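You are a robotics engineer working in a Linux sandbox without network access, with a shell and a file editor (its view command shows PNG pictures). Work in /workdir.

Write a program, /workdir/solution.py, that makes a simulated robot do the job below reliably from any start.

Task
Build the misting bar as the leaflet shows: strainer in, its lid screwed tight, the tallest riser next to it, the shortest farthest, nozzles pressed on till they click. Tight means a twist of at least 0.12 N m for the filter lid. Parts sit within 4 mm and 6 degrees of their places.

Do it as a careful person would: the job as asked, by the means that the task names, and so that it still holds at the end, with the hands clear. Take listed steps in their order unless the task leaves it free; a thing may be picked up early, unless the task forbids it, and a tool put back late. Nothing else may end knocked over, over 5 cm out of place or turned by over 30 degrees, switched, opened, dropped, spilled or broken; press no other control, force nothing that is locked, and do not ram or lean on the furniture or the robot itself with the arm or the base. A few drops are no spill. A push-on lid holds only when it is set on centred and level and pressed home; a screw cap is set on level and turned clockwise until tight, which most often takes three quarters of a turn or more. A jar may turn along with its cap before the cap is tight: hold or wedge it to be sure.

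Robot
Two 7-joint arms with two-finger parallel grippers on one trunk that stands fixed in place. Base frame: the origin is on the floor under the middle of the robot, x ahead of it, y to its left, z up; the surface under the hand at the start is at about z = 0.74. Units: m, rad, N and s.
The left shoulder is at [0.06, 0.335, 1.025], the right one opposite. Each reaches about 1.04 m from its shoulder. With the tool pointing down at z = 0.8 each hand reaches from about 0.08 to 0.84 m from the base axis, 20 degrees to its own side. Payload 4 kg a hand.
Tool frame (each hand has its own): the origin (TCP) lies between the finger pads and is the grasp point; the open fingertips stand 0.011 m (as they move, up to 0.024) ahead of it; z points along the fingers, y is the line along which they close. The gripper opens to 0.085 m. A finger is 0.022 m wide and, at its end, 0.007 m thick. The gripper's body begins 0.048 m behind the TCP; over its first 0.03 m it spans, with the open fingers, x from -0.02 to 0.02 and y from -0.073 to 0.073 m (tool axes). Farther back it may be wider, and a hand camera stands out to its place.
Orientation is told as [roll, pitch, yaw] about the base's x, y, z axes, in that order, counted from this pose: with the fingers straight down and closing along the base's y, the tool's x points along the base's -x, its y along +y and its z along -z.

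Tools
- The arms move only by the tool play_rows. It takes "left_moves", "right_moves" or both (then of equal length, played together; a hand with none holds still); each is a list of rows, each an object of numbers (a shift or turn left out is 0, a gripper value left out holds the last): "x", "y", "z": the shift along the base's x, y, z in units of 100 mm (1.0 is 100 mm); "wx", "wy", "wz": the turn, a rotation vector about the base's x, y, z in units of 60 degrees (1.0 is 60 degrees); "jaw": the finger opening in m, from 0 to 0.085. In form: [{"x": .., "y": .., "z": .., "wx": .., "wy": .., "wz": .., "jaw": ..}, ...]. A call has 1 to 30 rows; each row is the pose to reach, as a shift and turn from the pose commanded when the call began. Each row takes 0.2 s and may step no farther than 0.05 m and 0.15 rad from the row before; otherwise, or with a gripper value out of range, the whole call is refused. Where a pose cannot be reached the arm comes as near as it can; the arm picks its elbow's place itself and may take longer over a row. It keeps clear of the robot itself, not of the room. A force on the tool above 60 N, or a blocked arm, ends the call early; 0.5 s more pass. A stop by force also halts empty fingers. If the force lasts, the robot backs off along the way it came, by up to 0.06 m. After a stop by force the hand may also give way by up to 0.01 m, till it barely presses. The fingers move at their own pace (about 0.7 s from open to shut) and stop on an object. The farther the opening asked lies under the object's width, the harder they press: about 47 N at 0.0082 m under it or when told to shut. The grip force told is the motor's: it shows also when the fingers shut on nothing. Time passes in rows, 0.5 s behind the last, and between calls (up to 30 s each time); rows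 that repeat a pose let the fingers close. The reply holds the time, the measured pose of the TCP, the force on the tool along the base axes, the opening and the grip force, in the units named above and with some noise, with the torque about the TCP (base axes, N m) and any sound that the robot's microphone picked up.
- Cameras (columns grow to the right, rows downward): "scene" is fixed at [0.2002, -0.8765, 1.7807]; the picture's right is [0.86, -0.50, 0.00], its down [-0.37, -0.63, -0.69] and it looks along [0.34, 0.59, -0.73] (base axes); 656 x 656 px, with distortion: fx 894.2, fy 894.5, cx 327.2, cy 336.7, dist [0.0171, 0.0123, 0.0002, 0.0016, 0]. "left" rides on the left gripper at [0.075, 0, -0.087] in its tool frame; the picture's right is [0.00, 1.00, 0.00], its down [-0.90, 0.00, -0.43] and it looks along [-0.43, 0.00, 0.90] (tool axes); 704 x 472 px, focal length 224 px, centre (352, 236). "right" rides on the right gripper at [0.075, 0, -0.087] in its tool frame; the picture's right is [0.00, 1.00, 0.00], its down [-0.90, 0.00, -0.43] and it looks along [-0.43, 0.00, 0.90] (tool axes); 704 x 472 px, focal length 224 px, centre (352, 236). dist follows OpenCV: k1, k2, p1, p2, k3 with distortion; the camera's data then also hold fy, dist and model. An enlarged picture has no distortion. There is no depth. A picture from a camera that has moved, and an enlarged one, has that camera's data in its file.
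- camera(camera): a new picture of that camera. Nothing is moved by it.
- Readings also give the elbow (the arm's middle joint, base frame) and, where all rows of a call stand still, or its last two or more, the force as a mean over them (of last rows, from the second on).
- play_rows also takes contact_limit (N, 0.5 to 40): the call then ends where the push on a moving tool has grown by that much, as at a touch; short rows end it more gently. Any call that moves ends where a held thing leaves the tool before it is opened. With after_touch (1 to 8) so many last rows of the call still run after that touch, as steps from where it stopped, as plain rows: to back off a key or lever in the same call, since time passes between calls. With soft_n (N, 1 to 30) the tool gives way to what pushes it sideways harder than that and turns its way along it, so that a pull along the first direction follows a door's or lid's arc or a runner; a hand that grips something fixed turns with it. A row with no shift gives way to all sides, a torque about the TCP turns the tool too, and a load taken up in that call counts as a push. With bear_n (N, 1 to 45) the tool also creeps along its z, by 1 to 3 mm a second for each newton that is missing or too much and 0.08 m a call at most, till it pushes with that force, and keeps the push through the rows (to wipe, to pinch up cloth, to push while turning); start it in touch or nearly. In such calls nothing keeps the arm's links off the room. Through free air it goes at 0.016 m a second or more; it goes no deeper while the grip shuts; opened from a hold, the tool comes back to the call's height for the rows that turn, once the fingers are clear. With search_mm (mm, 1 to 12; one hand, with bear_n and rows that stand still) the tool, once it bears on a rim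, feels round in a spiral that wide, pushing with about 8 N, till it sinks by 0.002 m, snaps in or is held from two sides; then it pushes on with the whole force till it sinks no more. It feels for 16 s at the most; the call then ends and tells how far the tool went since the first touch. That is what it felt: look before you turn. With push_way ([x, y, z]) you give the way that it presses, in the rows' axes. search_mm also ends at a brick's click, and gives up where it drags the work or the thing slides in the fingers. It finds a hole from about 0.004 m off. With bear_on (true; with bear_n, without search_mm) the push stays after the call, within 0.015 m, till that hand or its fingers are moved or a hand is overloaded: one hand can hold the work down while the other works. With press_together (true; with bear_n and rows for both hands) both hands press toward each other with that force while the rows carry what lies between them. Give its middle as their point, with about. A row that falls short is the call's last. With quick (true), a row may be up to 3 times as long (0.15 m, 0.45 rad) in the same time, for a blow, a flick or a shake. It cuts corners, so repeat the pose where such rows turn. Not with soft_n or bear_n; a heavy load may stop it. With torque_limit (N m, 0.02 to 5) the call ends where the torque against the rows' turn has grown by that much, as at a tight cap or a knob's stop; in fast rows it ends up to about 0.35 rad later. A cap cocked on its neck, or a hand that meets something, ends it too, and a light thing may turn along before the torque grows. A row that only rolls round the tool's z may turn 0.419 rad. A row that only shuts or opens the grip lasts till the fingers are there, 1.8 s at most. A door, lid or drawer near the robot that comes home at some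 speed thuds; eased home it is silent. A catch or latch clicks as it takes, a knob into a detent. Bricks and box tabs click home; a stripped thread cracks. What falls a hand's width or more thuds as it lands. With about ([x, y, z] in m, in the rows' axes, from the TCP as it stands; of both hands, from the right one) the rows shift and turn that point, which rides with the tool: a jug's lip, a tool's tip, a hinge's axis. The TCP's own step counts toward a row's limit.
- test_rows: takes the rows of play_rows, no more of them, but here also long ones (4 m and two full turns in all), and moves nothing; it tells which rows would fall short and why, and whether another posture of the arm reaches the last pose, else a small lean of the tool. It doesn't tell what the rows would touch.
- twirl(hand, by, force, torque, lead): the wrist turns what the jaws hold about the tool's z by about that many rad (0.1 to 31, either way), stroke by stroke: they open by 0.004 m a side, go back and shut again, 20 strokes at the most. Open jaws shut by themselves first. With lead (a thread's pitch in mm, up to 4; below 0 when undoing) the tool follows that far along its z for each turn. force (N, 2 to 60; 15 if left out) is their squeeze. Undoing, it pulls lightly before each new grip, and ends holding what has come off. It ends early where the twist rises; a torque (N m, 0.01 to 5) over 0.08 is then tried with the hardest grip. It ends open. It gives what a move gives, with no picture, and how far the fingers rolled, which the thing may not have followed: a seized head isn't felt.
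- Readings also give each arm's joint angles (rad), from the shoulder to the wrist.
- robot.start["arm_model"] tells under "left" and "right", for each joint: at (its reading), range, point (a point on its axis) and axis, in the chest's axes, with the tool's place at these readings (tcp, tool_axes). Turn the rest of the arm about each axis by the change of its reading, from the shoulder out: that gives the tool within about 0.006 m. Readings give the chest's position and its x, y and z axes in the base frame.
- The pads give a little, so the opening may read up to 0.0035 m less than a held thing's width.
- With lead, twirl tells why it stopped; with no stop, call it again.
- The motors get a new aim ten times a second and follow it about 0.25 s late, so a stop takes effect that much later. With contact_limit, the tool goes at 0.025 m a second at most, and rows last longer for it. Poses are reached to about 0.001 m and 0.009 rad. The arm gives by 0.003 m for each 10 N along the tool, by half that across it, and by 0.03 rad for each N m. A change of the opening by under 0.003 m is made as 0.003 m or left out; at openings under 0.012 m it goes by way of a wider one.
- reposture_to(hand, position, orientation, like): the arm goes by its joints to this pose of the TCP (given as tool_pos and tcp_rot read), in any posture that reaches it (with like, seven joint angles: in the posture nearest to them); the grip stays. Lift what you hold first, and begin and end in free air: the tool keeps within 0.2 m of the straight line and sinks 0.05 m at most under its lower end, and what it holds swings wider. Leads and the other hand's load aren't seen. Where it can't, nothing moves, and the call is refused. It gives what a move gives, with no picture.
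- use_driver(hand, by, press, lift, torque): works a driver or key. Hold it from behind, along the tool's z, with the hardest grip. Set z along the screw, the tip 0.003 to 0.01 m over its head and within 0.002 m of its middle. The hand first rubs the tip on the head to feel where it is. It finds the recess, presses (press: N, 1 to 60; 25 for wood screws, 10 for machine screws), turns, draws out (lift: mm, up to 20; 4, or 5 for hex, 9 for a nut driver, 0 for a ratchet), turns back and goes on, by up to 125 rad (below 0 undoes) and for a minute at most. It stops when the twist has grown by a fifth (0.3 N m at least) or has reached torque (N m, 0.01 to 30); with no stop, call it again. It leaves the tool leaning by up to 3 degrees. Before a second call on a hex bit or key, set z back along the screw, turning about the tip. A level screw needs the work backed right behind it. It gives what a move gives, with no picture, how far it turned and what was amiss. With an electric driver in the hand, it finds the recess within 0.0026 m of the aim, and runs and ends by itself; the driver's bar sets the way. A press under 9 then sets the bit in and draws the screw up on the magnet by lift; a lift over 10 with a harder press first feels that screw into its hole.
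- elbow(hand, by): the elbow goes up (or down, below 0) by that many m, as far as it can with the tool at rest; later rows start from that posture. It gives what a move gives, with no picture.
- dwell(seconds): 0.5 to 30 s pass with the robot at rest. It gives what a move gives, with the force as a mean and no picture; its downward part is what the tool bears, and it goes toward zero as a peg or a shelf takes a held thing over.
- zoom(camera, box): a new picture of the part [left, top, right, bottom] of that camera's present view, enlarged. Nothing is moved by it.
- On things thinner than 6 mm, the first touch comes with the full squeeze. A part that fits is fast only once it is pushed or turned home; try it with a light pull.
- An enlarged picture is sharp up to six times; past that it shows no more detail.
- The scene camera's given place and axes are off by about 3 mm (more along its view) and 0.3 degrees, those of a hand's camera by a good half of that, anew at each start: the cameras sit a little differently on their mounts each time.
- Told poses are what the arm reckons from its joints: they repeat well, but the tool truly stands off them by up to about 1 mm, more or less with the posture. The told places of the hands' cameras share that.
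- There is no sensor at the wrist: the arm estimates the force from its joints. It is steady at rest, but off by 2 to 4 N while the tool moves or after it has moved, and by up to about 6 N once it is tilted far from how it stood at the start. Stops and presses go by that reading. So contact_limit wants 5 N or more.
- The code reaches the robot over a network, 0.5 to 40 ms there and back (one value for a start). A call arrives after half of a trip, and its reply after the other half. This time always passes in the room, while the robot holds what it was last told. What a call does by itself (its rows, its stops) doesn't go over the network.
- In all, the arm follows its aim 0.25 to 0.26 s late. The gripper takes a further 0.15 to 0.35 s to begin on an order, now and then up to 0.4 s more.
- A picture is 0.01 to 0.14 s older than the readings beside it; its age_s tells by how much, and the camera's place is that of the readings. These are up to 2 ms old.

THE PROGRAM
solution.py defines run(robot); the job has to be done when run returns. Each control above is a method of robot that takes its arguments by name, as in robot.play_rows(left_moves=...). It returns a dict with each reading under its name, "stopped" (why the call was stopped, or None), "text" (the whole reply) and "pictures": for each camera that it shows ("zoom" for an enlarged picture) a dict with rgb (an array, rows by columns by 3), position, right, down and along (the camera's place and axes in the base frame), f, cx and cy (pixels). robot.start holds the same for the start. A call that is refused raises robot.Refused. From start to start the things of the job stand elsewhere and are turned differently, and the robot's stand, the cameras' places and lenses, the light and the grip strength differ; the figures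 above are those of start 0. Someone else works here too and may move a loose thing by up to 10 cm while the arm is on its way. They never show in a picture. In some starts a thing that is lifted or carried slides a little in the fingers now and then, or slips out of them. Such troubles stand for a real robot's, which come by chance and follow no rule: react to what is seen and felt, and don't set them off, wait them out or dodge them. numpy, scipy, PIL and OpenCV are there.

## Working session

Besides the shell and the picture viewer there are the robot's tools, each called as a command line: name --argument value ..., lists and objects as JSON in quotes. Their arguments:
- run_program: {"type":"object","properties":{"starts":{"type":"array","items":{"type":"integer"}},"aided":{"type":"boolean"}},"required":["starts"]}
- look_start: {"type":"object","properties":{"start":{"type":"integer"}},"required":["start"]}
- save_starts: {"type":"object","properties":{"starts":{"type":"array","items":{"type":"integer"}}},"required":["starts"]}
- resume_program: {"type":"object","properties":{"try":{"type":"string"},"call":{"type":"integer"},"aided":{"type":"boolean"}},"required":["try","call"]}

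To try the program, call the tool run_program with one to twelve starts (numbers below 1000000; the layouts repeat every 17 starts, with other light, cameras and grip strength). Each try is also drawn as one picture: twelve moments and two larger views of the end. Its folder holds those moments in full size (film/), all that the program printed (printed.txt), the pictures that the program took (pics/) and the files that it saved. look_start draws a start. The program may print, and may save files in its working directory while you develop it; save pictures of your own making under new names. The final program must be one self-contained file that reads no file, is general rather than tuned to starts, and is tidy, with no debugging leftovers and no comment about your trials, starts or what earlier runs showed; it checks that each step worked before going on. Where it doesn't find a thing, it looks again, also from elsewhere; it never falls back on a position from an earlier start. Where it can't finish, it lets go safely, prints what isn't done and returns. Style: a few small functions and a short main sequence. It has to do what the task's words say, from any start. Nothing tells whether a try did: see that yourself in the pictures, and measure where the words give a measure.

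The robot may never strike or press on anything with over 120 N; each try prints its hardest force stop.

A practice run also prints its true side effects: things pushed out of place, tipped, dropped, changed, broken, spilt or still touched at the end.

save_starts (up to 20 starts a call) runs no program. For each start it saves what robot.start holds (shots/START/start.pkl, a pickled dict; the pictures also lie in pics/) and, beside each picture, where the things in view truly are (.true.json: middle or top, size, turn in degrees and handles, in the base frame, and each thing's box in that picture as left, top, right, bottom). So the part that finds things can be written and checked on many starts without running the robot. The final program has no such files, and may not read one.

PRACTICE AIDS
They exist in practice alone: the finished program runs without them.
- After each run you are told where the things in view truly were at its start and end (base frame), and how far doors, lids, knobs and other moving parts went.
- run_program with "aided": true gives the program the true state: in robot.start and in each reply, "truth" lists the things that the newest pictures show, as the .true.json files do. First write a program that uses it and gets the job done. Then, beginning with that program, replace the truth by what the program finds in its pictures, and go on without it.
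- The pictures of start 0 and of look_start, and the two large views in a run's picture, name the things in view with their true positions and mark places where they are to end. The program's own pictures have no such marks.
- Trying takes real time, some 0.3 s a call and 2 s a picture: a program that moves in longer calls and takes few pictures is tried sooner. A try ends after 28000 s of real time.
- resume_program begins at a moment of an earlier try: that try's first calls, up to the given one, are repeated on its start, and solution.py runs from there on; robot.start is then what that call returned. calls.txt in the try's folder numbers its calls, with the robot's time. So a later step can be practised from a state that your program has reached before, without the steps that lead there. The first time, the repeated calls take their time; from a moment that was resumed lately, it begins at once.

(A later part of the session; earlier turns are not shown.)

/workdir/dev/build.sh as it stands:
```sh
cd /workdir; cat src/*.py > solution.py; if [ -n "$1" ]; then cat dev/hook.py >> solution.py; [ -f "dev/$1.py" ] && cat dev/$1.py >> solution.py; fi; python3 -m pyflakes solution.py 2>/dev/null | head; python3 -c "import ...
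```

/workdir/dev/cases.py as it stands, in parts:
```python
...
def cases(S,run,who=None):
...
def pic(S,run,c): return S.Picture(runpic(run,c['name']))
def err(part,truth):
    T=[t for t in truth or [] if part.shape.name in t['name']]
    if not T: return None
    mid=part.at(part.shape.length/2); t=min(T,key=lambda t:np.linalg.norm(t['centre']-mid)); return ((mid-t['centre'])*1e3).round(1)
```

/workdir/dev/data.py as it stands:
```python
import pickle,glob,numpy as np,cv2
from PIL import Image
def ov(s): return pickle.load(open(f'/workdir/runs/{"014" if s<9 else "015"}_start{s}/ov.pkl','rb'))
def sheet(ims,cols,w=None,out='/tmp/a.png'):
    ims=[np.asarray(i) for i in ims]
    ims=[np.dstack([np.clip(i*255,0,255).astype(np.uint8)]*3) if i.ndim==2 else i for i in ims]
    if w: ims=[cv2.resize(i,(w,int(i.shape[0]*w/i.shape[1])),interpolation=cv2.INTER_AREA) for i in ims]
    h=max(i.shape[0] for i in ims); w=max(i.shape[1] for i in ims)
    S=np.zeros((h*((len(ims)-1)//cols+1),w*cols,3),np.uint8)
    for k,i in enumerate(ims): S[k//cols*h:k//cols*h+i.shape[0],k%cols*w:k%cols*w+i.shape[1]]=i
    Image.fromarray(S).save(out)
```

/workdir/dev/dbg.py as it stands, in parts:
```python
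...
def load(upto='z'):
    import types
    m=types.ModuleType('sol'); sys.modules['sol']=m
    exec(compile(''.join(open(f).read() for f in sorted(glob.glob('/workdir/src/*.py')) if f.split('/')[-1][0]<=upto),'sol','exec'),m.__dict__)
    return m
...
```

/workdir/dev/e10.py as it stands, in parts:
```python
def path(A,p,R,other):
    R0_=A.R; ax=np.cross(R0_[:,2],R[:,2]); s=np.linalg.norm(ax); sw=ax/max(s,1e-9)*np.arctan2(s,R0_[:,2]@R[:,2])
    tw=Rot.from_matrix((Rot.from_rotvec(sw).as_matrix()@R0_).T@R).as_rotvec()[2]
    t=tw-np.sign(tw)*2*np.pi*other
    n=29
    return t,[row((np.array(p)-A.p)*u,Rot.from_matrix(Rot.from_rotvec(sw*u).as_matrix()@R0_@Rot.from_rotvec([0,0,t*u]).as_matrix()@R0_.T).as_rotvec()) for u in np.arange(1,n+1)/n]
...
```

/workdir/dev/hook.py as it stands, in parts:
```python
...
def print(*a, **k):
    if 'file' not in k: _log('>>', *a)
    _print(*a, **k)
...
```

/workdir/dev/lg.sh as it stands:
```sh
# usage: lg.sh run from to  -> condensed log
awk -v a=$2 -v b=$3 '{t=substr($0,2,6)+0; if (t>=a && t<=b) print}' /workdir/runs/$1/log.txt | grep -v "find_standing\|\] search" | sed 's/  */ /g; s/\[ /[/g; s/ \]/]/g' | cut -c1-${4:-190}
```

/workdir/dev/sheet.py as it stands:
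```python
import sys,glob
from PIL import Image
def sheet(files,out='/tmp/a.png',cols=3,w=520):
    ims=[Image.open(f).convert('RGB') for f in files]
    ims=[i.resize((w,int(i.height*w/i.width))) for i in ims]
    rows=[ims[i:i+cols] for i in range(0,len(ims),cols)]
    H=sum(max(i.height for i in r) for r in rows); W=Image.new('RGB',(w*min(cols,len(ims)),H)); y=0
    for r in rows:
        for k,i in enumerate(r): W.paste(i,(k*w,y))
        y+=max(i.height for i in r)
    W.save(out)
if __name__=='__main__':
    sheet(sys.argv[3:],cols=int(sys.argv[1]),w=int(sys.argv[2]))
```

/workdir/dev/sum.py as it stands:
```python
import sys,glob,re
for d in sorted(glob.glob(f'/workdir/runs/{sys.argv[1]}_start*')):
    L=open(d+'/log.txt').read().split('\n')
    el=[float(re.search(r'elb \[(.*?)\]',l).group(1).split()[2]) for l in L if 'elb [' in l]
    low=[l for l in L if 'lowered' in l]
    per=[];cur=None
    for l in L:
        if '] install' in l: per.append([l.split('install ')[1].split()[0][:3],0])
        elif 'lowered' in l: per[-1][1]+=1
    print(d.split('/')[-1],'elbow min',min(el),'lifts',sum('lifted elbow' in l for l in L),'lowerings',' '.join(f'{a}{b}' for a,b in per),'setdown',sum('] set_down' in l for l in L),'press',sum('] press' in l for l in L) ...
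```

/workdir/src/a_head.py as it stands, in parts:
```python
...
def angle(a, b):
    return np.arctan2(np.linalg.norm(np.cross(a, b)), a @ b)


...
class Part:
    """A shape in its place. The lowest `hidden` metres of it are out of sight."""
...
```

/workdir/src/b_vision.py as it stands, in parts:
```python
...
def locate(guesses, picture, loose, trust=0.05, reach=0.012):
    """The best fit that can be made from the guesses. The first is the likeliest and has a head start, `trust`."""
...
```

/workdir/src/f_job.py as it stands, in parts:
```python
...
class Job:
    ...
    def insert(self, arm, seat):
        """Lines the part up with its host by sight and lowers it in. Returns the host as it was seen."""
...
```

View /workdir/runs/050_start205/film.png

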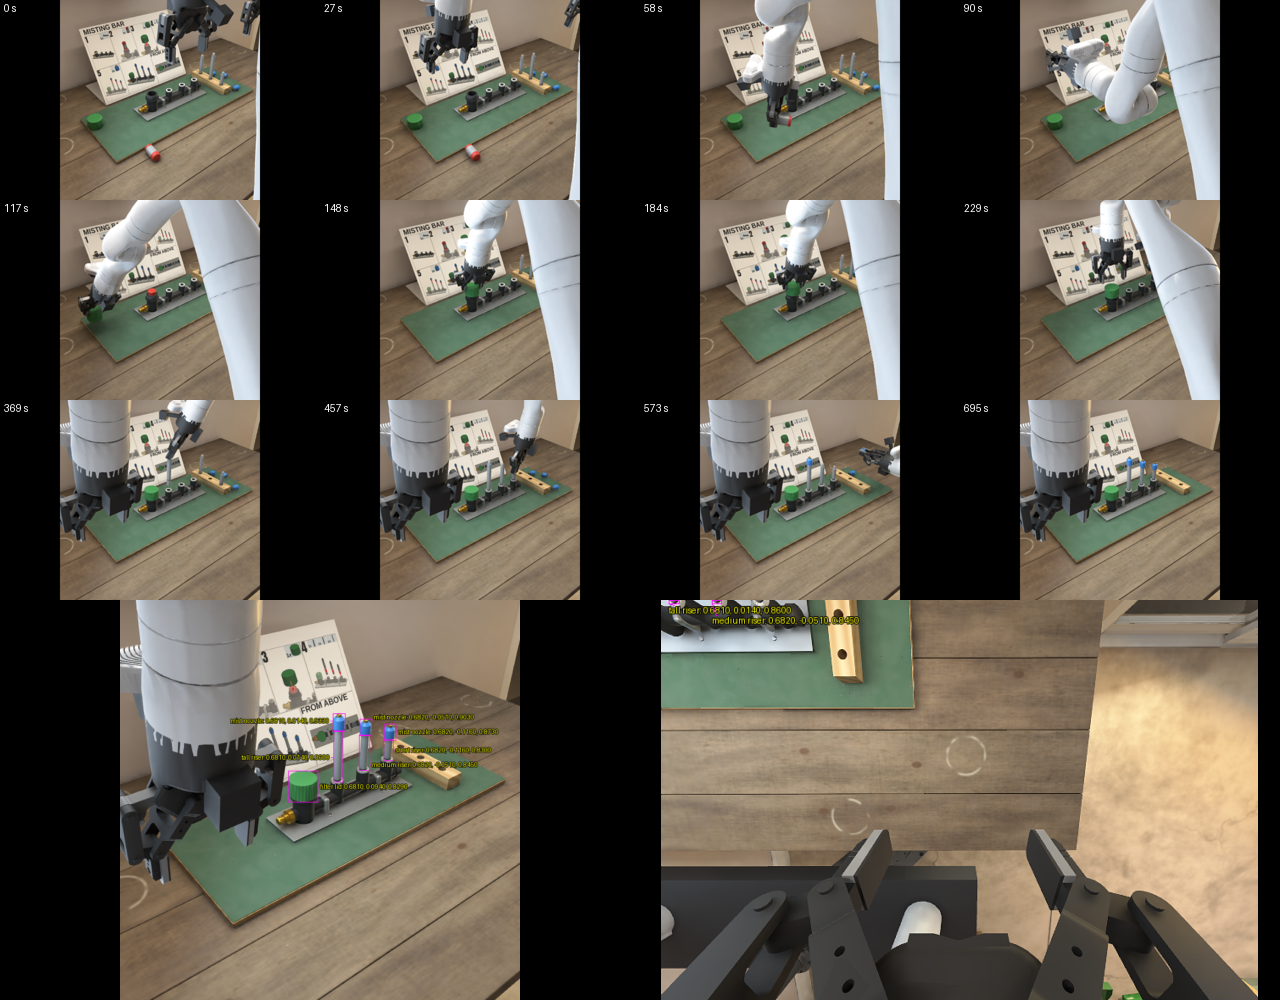

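```bash
cd /workdir && sh dev/lg.sh 050_start205 110 215 170; echo; grep -n "install lid" runs/050_start31/log.txt; sh dev/lg.sh 050_start31 105 175 170
```

```text
[113.6] feel short 0.2 lat [-0.2 0.1] F [0.1 -1.1 0.3] 
[116.6] took left p [723. 297.7 826.5] q 0.32 0.80 0.29 1.63 0.06 0.21 -0.13 F [0.9 -1.3 -1.2] gap 52.8 gf 35.7 elb [349. 241. 1318.] opening 66.5 tool tilt 33 beta 12
[120.0] fit#33 measure_held filter lid 0.59 foot [609.3 115.1 853.] tilt 12.9 err [0.8 -0.1 -2.7] tilt 22
[120.0] presented heading -20 left p [615. 115.3 894.9] q 0.36 0.67 0.01 1.43 -0.02 0.84 -0.00 F [0.1 0.1 -0.2] gap 52.8 gf 35.3 elb [305. 242. 1355.]
[120.0] fit#34 insert strainer 0.77 foot [678.7 91.4 787.4] tilt 0.0 err [-1.3 -1.6 -1.6] tilt 0
[121.4] fit#35 insert strainer 0.77 foot [678.7 91.4 787.2] tilt 0.0 err [-1.3 -1.6 -1.8] tilt 0
[121.4] fit#36 measure_held filter lid 0.64 foot [679.3 91.8 862.1] tilt 2.7 err [2.2 -0. -1.1] tilt 11
[126.9] lowered depth -4.8 lat [0.2 -1.1] F [-1.6 0.8 6.9] k 1.000
[129.2] fit#37 measure_held filter lid 0.66 foot [678.4 90.8 858.3] tilt 1.3 err [1.3 -1.6 -0.9] tilt 7
[135.2] lowered depth -0.0 lat [0.5 -0.7] F [-2. -0.1 5.3] k 1.000
[137.0] fit#38 measure_held filter lid 0.75 foot [678.9 91.6 861.2] tilt 0.5 err [0.9 -1.5 -2.] tilt 3
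[141.8] lowered depth -1.5 lat [0.4 -0.3] F [0.2 -1. 3.2] k 1.000
[143.8] fit#39 insert strainer 0.77 foot [678.7 91.4 787.2] tilt 0.0 err [-1.3 -2.6 -1.8] tilt 0
[143.8] fit#40 measure_held filter lid 0.74 foot [677.9 91.4 861.4] tilt 0.3 err [0.8 -1.6 -1.8] tilt 3
[149.4] lowered depth -1.7 lat [1. -0.4] F [-1. -0.7 4.3] k 1.000
[151.3] fit#41 measure_held filter lid 0.76 foot [678.7 91.8 859.4] tilt 2.0 err [0.5 -1.7 -1.8] tilt 3
[157.0] lowered depth -1.5 lat [1.2 -0.5] F [0. -1. 4.3] k 1.000
[159.0] fit#42 measure_held filter lid 0.74 foot [678.4 91.6 859.9] tilt 1.5 err [1.1 -1.7 -1.3] tilt 3
[164.4] lowered depth -1.5 lat [0.6 -0.2] F [-1.8 0.2 5.5] k 1.000
[166.2] fit#43 insert strainer 0.77 foot [678.7 91.4 787.2] tilt 0.0 err [-1.3 -2.6 -1.8] tilt 0
[166.2] fit#44 measure_held filter lid 0.70 foot [678.4 91.4 860.2] tilt 0.2 err [0.4 -1.7 -2.] tilt 3
[172.2] lowered depth -1.6 lat [1. -0.5] F [-2.3 -0.6 6.] k 1.000
[174.0] fit#45 measure_held filter lid 0.70 foot [678.4 91.4 860.] tilt 0.1 err [1.3 -1.6 -1.2] tilt 3
[180.1] lowered depth -1.5 lat [0.7 -0.5] F [-1.4 0. 7.] k 1.000
[181.9] fit#46 measure_held filter lid 0.73 foot [679. 92.5 859.9] tilt 1.1 err [0.8 -1.8 -1.3] tilt 3
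[187.8] lowered depth -1.4 lat [0.7 -0.5] F [-1.1 -1.3 4.4] k 1.000
[189.8] fit#47 insert strainer 0.77 foot [678.7 91.4 787.2] tilt 0.0 err [-1.3 -1.6 -1.8] tilt 0
[189.8] fit#48 measure_held filter lid 0.74 foot [678.8 91.6 859.6] tilt 0.6 err [0.9 -1.6 -1.6] tilt 3
[195.0] lowered depth 5.8 lat [-0.4 -0.2] F [-2.5 -1.7 2.6] k 1.000
[198.8] sits lid on the bowl True 0.76 [679.7 91. 819.4] err [-0.3 -2. -1.8] tilt 0
[198.8] tighten
[198.8] press 

33:[  83.3] install lid on the bowl
[106.3] fit#27 look_at filter lid 0.64 foot [684.7 304.1 752.] tilt 0.0 err [-2.3 2.1 -0.2] tilt 0
[110.5] feel short 0.4 lat [0.1 -0.3] F [0.2 1.8 1.9] 
[113.3] took left p [684.5 303.4 820.3] q 0.11 0.95 0.17 1.07 -0.16 1.13 0.12 F [0.9 0.7 0.4] gap 50.4 gf 27.7 elb [403. 296. 1267.] opening 66.5 tool tilt 0 beta -0
[116.3] fit#28 measure_held filter lid 0.61 foot [567.2 168.3 862.4] tilt 1.0 err [-1.5 2.4 0.2] tilt 1
[116.3] presented heading -20 left p [566.7 167.5 895.5] q 0.38 0.67 0.13 1.41 -0.10 1.09 0.12 F [-0.3 2.4 0.2] gap 50.4 gf 28.5 elb [304. 239. 1355.]
[116.3] fit#29 insert strainer 0.79 foot [628.4 145.9 789.5] tilt 0.0 err [-1.6 2.9 0.5] tilt 0
[117.8] fit#30 insert strainer 0.79 foot [628.4 145.9 789.5] tilt 0.0 err [-1.6 2.9 0.5] tilt 0
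[117.8] fit#31 measure_held filter lid 0.62 foot [628.7 146.2 862.] tilt 0.4 err [-1.4 2.3 -0.2] tilt 1
[123.8] lowered depth 0.5 lat [0.6 0.5] F [-2.5 1.8 8.2] k 1.000
[125.6] fit#32 measure_held filter lid 0.62 foot [627.8 146.3 862.] tilt 0.3 err [-1.1 2.3 -0.2] tilt 0
[131.3] lowered depth 0.3 lat [1.1 -0.2] F [-1.7 1.3 7.6] k 1.000
[133.2] fit#33 measure_held filter lid 0.65 foot [628.1 145.7 862.5] tilt 0.0 err [-0.9 1.6 0.3] tilt 0
[139.0] lowered depth 0.7 lat [0.6 -0.1] F [-1.5 3.2 6.7] k 1.000
[140.8] fit#34 insert strainer 0.79 foot [628.4 145.9 789.5] tilt 0.0 err [-1.6 2.9 0.5] tilt 0
[140.8] fit#35 measure_held filter lid 0.66 foot [628.8 146.7 863.] tilt 0.2 err [-1.1 2.7 -0.2] tilt 0
[146.8] lowered depth 0.0 lat [0. -0.1] F [-1.9 3.5 6.8] k 1.000
[148.6] fit#36 measure_held filter lid 0.65 foot [628.3 146.2 862.3] tilt 0.2 err [-1.7 2.3 0.1] tilt 0
[153.1] lowered depth 6.4 lat [0.2 0.4] F [-1.7 1.4 8.1] k 1.000
[156.8] sits lid on the bowl True 0.59 [629.3 145.1 821.7] err [-0.9 2.3 0.5] tilt 0
[156.8] tighten
[156.8] press 
[174.4] feel short 8.0 lat [0.1 0.2] F [1.9 2.6 2.] stop
```

```bash
cd /workdir && python3 dev/sum.py 045 | cut -c1-150; python3 dev/sum.py 044 | cut -c1-150
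```

```text
045_start100 elbow min 1151.0 lifts 0 lowerings str1 lid5 tal1 med1 sho1 noz2 noz2 noz2 setdown 1 press 2 took-no 0 60.8] cpu 56.526325628
045_start101 elbow min 1162.0 lifts 0 lowerings str1 lid2 tal1 med1 sho1 noz2 noz2 noz2 setdown 1 press 2 took-no 0 55.0] cpu 59.306020107
045_start85 elbow min 1119.0 lifts 0 lowerings str1 lid1 tal1 med1 sho1 noz2 noz2 noz2 setdown 1 press 1 took-no 0 22.2] cpu 54.112368485
045_start86 elbow min 1192.0 lifts 0 lowerings str1 lid0 lid1 tal1 med1 sho1 noz2 noz2 noz2 setdown 0 press 2 took-no 0 69.4] cpu 59.222703459
045_start87 elbow min 1139.0 lifts 0 lowerings str1 lid1 tal1 med1 sho1 noz2 noz2 noz2 setdown 3 press 1 took-no 0 64.3] cpu 67.618069913
045_start90 elbow min 1181.0 lifts 0 lowerings str1 lid1 tal1 med1 sho1 noz2 noz2 noz2 setdown 0 press 1 took-no 0 561.5] cpu 50.47375757
045_start92 elbow min 1104.0 lifts 0 lowerings str1 lid1 tal1 med1 sho1 noz2 noz4 noz2 setdown 2 press 1 took-no 0 61.3] cpu 61.369100799
045_start93 elbow min 1186.0 lifts 0 lowerings str1 lid1 tal1 med1 sho1 noz2 noz2 noz2 setdown 1 press 2 took-no 0 25.0] cpu 53.780431808
045_start94 elbow min 1150.0 lifts 0 lowerings str1 lid1 tal1 med1 sho1 noz2 noz2 noz2 setdown 0 press 2 took-no 0 75.8] cpu 48.837223081
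045_start95 elbow min 1172.0 lifts 0 lowerings str0 str1 lid1 tal1 med1 sho1 noz2 noz2 noz2 setdown 0 press 1 took-no 0 35.9] cpu 55.972498884
045_start96 elbow min 1175.0 lifts 0 lowerings str1 lid1 tal1 med1 sho1 noz2 noz2 noz4 setdown 1 press 2 took-no 0 58.5] cpu 53.052880964
045_start98 elbow min 1172.0 lifts 0 lowerings str1 lid1 tal1 med1 sho1 noz0 noz2 noz0 noz2 noz2 setdown 2 press 1 took-no 0 46.3] cpu 66.986012269
044_start69 elbow min 1192.0 lifts 0 lowerings str3 lid1 tal1 med1 sho1 noz0 noz2 noz2 noz2 setdown 0 press 1 took-no 0 95.6] cpu 50.171993097
044_start71 elbow min 1186.0 lifts 0 lowerings str0 str1 lid5 tal1 med1 sho1 noz2 noz2 noz2 setdown 0 press 2 took-no 0 57.8] cpu 47.041562002
044_start72 elbow min 1178.0 lifts 0 lowerings str1 lid1 tal1 med1 sho1 noz2 noz2 noz2 setdown 1 press 1 took-no 0 06.8] cpu 48.841230696
044_start73 elbow min 1174.0 lifts 0 lowerings str1 lid1 tal1 med1 sho1 noz0 noz2 noz2 noz2 setdown 0 press 2 took-no 0 44.6] cpu 48.150713148
044_start74 elbow min 1160.0 lifts 0 lowerings str1 lid1 tal1 med1 sho1 noz2 noz2 noz2 setdown 1 press 3 took-no 0 44.4] cpu 48.925636869
044_start76 elbow min 1173.0 lifts 0 lowerings str1 lid1 tal1 med1 sho1 noz2 noz2 noz2 setdown 1 press 1 took-no 0 00.1] cpu 47.769552952
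044_start77 elbow min 1155.0 lifts 0 lowerings str1 lid1 tal1 med1 sho1 noz0 noz2 noz2 noz2 setdown 0 press 1 took-no 0 13.0] cpu 47.311159594
044_start78 elbow min 1172.0 lifts 0 lowerings str1 lid1 tal1 med1 sho1 noz0 noz2 noz2 noz2 setdown 2 press 1 took-no 0 05.7] cpu 57.545608143
044_start79 elbow min 1167.0 lifts 0 lowerings str1 lid1 tal1 med1 sho1 noz2 noz0 noz2 noz0 noz2 setdown 1 press 1 took-no 0 61.7] cpu 55.619028555
044_start81 elbow min 1118.0 lifts 0 lowerings str1 lid1 tal1 med1 sho1 noz2 noz2 noz0 noz2 setdown 0 press 1 took-no 0 629.0] cpu 48.54290202
044_start82 elbow min 1100.0 lifts 0 lowerings str1 lid1 tal1 med1 sho1 noz2 noz2 noz2 setdown 3 press 1 took-no 0 10.3] cpu 62.268336523
044_start83 elbow min 1133.0 lifts 0 lowerings str1 lid1 tal1 med1 sho1 noz2 noz2 noz2 setdown 1 press 1 took-no 0 08.8] cpu 50.530221023
```

```bash
cd /workdir && sh dev/lg.sh 050_start205 98 114 170; ls runs/050_start205/f02[5-9]* runs/050_start205/f03[0-6]*; python3 dev/sheet.py 6 240 runs/050_start205/f02[5-9]* runs/050_start205/f03[0-6]*
```

```text
[98.0] act reposture_to None left p [539.9 278.5 1065.] q 0.33 0.23 0.27 1.57 -0.05 1.09 -0.05 F [0.4 -1.4 -1.3] gap 39.6 gf 0.1 elb [155. 303. 1434.] 
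[100.8] fit#26 look_at filter lid 0.70 foot [732.1 301.8 761.3] tilt 21.9 err [-1.6 -1.9 7.9] tilt 0
[100.8] fit#27 look_at nozzle 0.60 foot [672.8 -304.6 757.8] tilt 35.8 err [-10.1 1.8 7.2] tilt 90
[100.8] fit#28 look_at nozzle 0.51 foot [583.3 -254.4 778.4] tilt 157.0 err [-1.6 5.2 3.5] tilt 90
[100.8] fit#29 look_at nozzle 0.71 foot [723.1 -293.9 761.8] tilt 90.0 err [-2.5 0.6 -1.2] tilt 86
[100.8] fit#30 look_at nozzle 0.70 foot [723. -293.8 761.8] tilt 90.0 err [-2.5 0.6 -1.2] tilt 86
[100.8] fit#31 look_at nozzle 0.50 foot [583.3 -262.9 770.9] tilt 125.3 err [-3.5 -9.3 0.8] tilt 90
[109.5] fit#32 look_at filter lid 0.57 foot [736.8 302. 761.3] tilt 21.8 err [3.1 -1.7 7.9] tilt 0
[113.6] feel short 0.2 lat [-0.2 0.1] F [0.1 -1.1 0.3] 
runs/050_start205/f025_sits.jpg
runs/050_start205/f026_look_at.jpg
runs/050_start205/f027_look_at.jpg
runs/050_start205/f028_look_at.jpg
runs/050_start205/f029_look_at.jpg
runs/050_start205/f030_look_at.jpg
runs/050_start205/f031_look_at.jpg
runs/050_start205/f032_look_at.jpg
runs/050_start205/f033_measure_hel.jpg
runs/050_start205/f034_insert.jpg
runs/050_start205/f035_insert.jpg
runs/050_start205/f036_measure_hel.jpg
```

View /tmp/a.png

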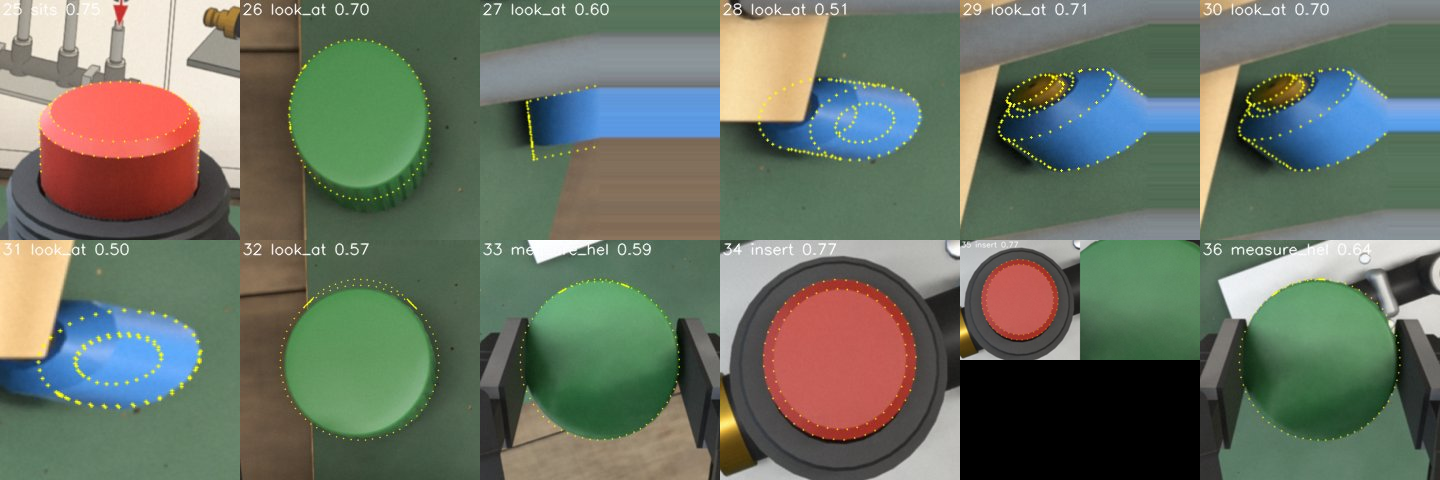

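```bash
cd /workdir && cat dev/cases.py | head -40; cat dev/dbg.py | head -40; ls runs/050_start205/pics | head -5; ls runs/050_start205/pics | wc -l
```

```text
import sys; sys.path.insert(0,'/workdir/dev')
from dbg import *
def cases(S,run,who=None):
    C=pickle.load(open(f'/workdir/runs/{run}/cases.pkl','rb'))
    idx={}
    for f in glob.glob(f'/workdir/runs/{run}/pics/*.json'):
        if f.endswith('true.json'): continue
        d=json.load(open(f))
        if 'f' in d: idx[(round(d['f'],2),round(d['cx'],1),round(d['cy'],1),*np.round(d['position'],4))]=f.split('/')[-1][:-5]
    sh={s.name:s for s in (*S.RISERS,S.STRAINER,S.LID,S.NOZZLE,S.BOWL,S.PORT)}
    for c in C:
        if who and not who(c): continue
        f,ce,eye=c['pics'][-1]; k=(round(f,2),round(ce[0],1),round(ce[1],1),*np.round(eye,4))
        if k not in idx: continue
        c['name']=idx[k]; c['G']=[S.Part(sh[n],a,b,h) for n,a,b,h in c['guesses']]
        yield c
def pic(S,run,c): return S.Picture(runpic(run,c['name']))
def err(part,truth):
    T=[t for t in truth or [] if part.shape.name in t['name']]
    if not T: return None
    mid=part.at(part.shape.length/2); t=min(T,key=lambda t:np.linalg.norm(t['centre']-mid)); return ((mid-t['centre'])*1e3).round(1)
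import sys,pickle,glob,json,time,numpy as np,cv2
from PIL import Image
sys.path.insert(0,'/workdir/dev')
from data import ov,sheet
np.set_printoptions(precision=3,suppress=True,linewidth=200)
def load(upto='z'):
    import types
    m=types.ModuleType('sol'); sys.modules['sol']=m
    exec(compile(''.join(open(f).read() for f in sorted(glob.glob('/workdir/src/*.py')) if f.split('/')[-1][0]<=upto),'sol','exec'),m.__dict__)
    return m
def overlay(S,pic,parts,crop=None,k=1,size=None):
    im=pic.rgb.astype(np.uint8).copy()
    if k!=1: im=cv2.resize(im,None,fx=k,fy=k,interpolation=cv2.INTER_CUBIC)
    U=[]
    for p in parts:
        u=pic.project(S.outline(p,pic)[0])*k; U.append(u)
        for a in u: cv2.circle(im,(int(a[0]),int(a[1])),1,(255,255,0),-1)
    if crop:
        u=np.vstack(U); c=(u.min(0)+u.max(0))/2; h=(u.max(0)-u.min(0)).max()/2*crop
        im=cv2.getRectSubPix(im,(int(2*h),int(2*h)),(float(c[0]),float(c[1])))
    if size: im=cv2.resize(im,(size,int(size*im.shape[0]/im.shape[1])),interpolation=cv2.INTER_AREA)
    return im
def label(im,t): cv2.putText(im,t,(2,12),0,.42,(255,255,255),1,cv2.LINE_AA); return im
def runpic(run,name):
    d=json.load(open(f'/workdir/runs/{run}/pics/{name}.json')); d['rgb']=np.array(Image.open(f'/workdir/runs/{run}/pics/{name}.png').convert('RGB')); return d
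000_left.json
000_left.png
000_right.json
000_right.png
000_scene.json
268
```

```bash
cd /workdir && cat > dev/t_lid.py <<'E'
import sys; sys.path.insert(0,'/workdir/dev')
from cases import *
S=load()
for run in sys.argv[1:]:
    for c in cases(S,run,lambda c:c['who']=='look_at' and c['guesses'][0][0]=='filter lid'):
        p=pic(S,run,c); G=c['G']; T=[t for t in c['truth'] if 'lid' in t['name']]
        o=S.Part(S.LID,*c['out'][:2],score=c['out'][2])
        s=f"{run} t{c['t']:.0f} n{len(G)} out {o.score:.2f} tilt {np.degrees(S.angle(o.axis,S.Z)):.0f} err {err(o,c['truth'])} true tilt {T[0]['tilt'] if T else '?'}"
        if len(G)>1:
            u=S.locate(G[:1],p,S.STANDING); s+=f" | upright {u.score:.2f} err {err(u,c['truth'])}"
        print(s)
E
python3 dev/t_lid.py 050_start205 050_start1 050_start18 050_start14 050_start31 050_start201
```

```text
050_start205 t17 n1 out 0.66 tilt 0 err [-2.9 -7.9  6.9] true tilt 0
050_start205 t17 n122 out 0.72 tilt 178 err [ -4.  -12.4   9.9] true tilt 0 | upright 0.66 err [-2.9 -7.9  6.9]
050_start205 t31 n1 out 0.59 tilt 0 err [-2.  -2.8 -1.9] true tilt 0
050_start205 t31 n122 out 0.64 tilt 3 err [-1.8 -1.6 -3.3] true tilt 0 | upright 0.59 err [-2.  -2.8 -1.9]
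050_start205 t101 n1 out 0.56 tilt 0 err [-1.1 -2.7 -3.6] true tilt 0
050_start205 t101 n122 out 0.70 tilt 22 err [-0.7 -1.6  5.2] true tilt 0 | upright 0.56 err [-1.1 -2.7 -3.6]
050_start205 t110 n1 out 0.57 tilt 22 err [ 4.6  0.1 -1.9] true tilt 0
050_start205 t110 n122 out 0.72 tilt 21 err [ 2.8  1.8 -1.5] true tilt 0 | upright 0.52 err [ 1.1 -1.6 -3. ]
050_start1 t17 n1 out 0.73 tilt 0 err [ -5.1 -10.1   6.6] true tilt 0
050_start1 t17 n122 out 0.75 tilt 179 err [ -5.8 -13.7   9.1] true tilt 0 | upright 0.73 err [ -5.1 -10.1   6.6]
050_start1 t32 n1 out 0.58 tilt 0 err [-1.4  0.2  1.1] true tilt 0
050_start1 t32 n122 out 0.67 tilt 2 err [-1.2  1.  -0.1] true tilt 0 | upright 0.58 err [-1.4  0.2  1.1]
050_start1 t101 n1 out 0.61 tilt 0 err [-0.9  0.6  0.2] true tilt 0
050_start1 t101 n122 out 0.64 tilt 2 err [-0.9  1.2 -0.2] true tilt 0 | upright 0.61 err [-0.9  0.6  0.2]
050_start1 t110 n1 out 0.67 tilt 0 err [-1.6  0.6 -0.7] true tilt 0
050_start1 t110 n122 out 0.67 tilt 1 err [-1.2  0.3  0.1] true tilt 0 | upright 0.67 err [-1.6  0.6 -0.7]
050_start18 t15 n1 out 0.67 tilt 0 err [-0.3  1.3  0.4] true tilt 0
050_start18 t15 n122 out 0.73 tilt 179 err [ -3.7 -11.2   9.5] true tilt 0 | upright 0.67 err [-0.3  1.3  0.4]
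050_start18 t30 n1 out 0.59 tilt 0 err [-1.1 -1.   0.1] true tilt 0
050_start18 t30 n122 out 0.63 tilt 4 err [-1.2  0.  -0.3] true tilt 0 | upright 0.59 err [-1.1 -1.   0.1]
050_start18 t100 n1 out 0.63 tilt 0 err [-0.8 -1.2 -0. ] true tilt 0
050_start18 t100 n122 out 0.61 tilt 3 err [-0.7  0.  -1. ] true tilt 0 | upright 0.63 err [-0.8 -1.2 -0. ]
050_start18 t109 n1 out 0.65 tilt 0 err [-1.8 -0.5 -2.7] true tilt 0
050_start18 t109 n122 out 0.52 tilt 4 err [-0.  -0.9 -0.1] true tilt 0 | upright 0.65 err [-1.8 -0.5 -2.7]
050_start14 t16 n1 out 0.64 tilt 0 err [ 1.  -2.3  7.4] true tilt 0
050_start14 t16 n122 out 0.68 tilt 1 err [ 1.  -2.7  7.7] true tilt 0 | upright 0.64 err [ 1.  -2.3  7.4]
050_start14 t30 n1 out 0.65 tilt 0 err [ 2.  -1.1  0.1] true tilt 0
050_start14 t30 n122 out 0.73 tilt 1 err [ 1.9 -1.2 -0. ] true tilt 0 | upright 0.65 err [ 2.  -1.1  0.1]
050_start14 t99 n1 out 0.65 tilt 0 err [ 2.  -1.1  0.1] true tilt 0
050_start14 t99 n122 out 0.69 tilt 1 err [ 1.9 -1.  -0.5] true tilt 0 | upright 0.65 err [ 2.  -1.1  0.1]
050_start14 t106 n1 out 0.64 tilt 0 err [ 1.9 -1.3 -0.4] true tilt 0
050_start14 t106 n122 out 0.73 tilt 1 err [ 2.  -1.2 -0.2] true tilt 0 | upright 0.64 err [ 1.9 -1.3 -0.4]
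050_start31 t16 n1 out 0.70 tilt 0 err [ 3.  -8.8  5.9] true tilt 0
050_start31 t16 n122 out 0.78 tilt 1 err [  2.7 -10.9   7.6] true tilt 0 | upright 0.70 err [ 3.  -8.8  5.9]
050_start31 t30 n1 out 0.65 tilt 0 err [-2.3  2.2 -1.6] true tilt 0
050_start31 t30 n122 out 0.68 tilt 1 err [-2.3  2.3 -2.2] true tilt 0 | upright 0.65 err [-2.3  2.2 -1.6]
050_start31 t99 n1 out 0.63 tilt 0 err [-2.3  2.1 -1.7] true tilt 0
050_start31 t99 n122 out 0.69 tilt 1 err [-2.3  2.  -2.2] true tilt 0 | upright 0.63 err [-2.3  2.1 -1.7]
050_start31 t106 n1 out 0.64 tilt 0 err [-2.8  2.2 -1.2] true tilt 0
050_start31 t106 n122 out 0.70 tilt 1 err [-2.4  2.1 -0.8] true tilt 0 | upright 0.64 err [-2.8  2.2 -1.2]
050_start201 t16 n1 out 0.70 tilt 0 err [ 1.4 -6.   4.6] true tilt 0
050_start201 t16 n122 out 0.76 tilt 1 err [ 1.  -8.8  7.1] true tilt 0 | upright 0.70 err [ 1.4 -6.   4.6]
050_start201 t31 n1 out 0.67 tilt 0 err [ 0.6 -0.9 -0.6] true tilt 0
050_start201 t31 n122 out 0.69 tilt 1 err [ 0.6 -0.9 -1.1] true tilt 0 | upright 0.67 err [ 0.6 -0.9 -0.6]
050_start201 t74 n1 out 0.64 tilt 0 err [ 0.6 -1.  -0.8] true tilt 0
050_start201 t74 n122 out 0.70 tilt 1 err [ 0.5 -1.  -0.8] true tilt 0 | upright 0.64 err [ 0.6 -1.  -0.8]
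050_start201 t116 n1 out 0.60 tilt 0 err [ 1.4 -1.4 -3.4] true tilt 0
050_start201 t116 n122 out 0.66 tilt 1 err [ 0.5 -0.5 -0.8] true tilt 0 | upright 0.60 err [ 1.4 -1.4 -3.4]
050_start201 t178 n1 out 0.63 tilt 0 err [ 0.8 -1.2 -1.1] true tilt 0
050_start201 t178 n122 out 0.66 tilt 1 err [ 0.8 -1.2 -1.5] true tilt 0 | upright 0.63 err [ 0.8 -1.2 -1.1]
050_start201 t186 n1 out 0.65 tilt 0 err [ 0.3 -0.7 -0.5] true tilt 0
050_start201 t186 n122 out 0.69 tilt 1 err [ 0.1 -0.6 -0.7] true tilt 0 | upright 0.65 err [ 0.3 -0.7 -0.5]
050_start201 t222 n1 out 0.64 tilt 0 err [ 0.6 -0.  -1.5] true tilt 0
050_start201 t222 n122 out 0.69 tilt 1 err [ 0.7  0.  -1.6] true tilt 0 | upright 0.64 err [ 0.6 -0.  -1.5]
050_start201 t232 n1 out 0.59 tilt 0 err [-0.  -0.6 -0.6] true tilt 0
050_start201 t232 n122 out 0.68 tilt 1 err [ 0.2 -0.5 -0.3] true tilt 0 | upright 0.59 err [-0.  -0.6 -0.6]
```

```bash
cd /workdir && sh dev/build.sh && cp solution.py keep/solution_051.py && rm -rf keep/src_051 && cp -r src keep/src_051 && grep -nE "open\(|pickle|truth|start[0-9]|runs/|TODO|debug|imwrite|\.save\(" solution.py; tail -3 solution.py
```

```text
1469 solution.py
        print("The hands could not be cleared")
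    missing = [seat.name for seat in job.missing()]
    print("Not done: " + ", ".join(missing) if missing else "The misting bar is built.")
```

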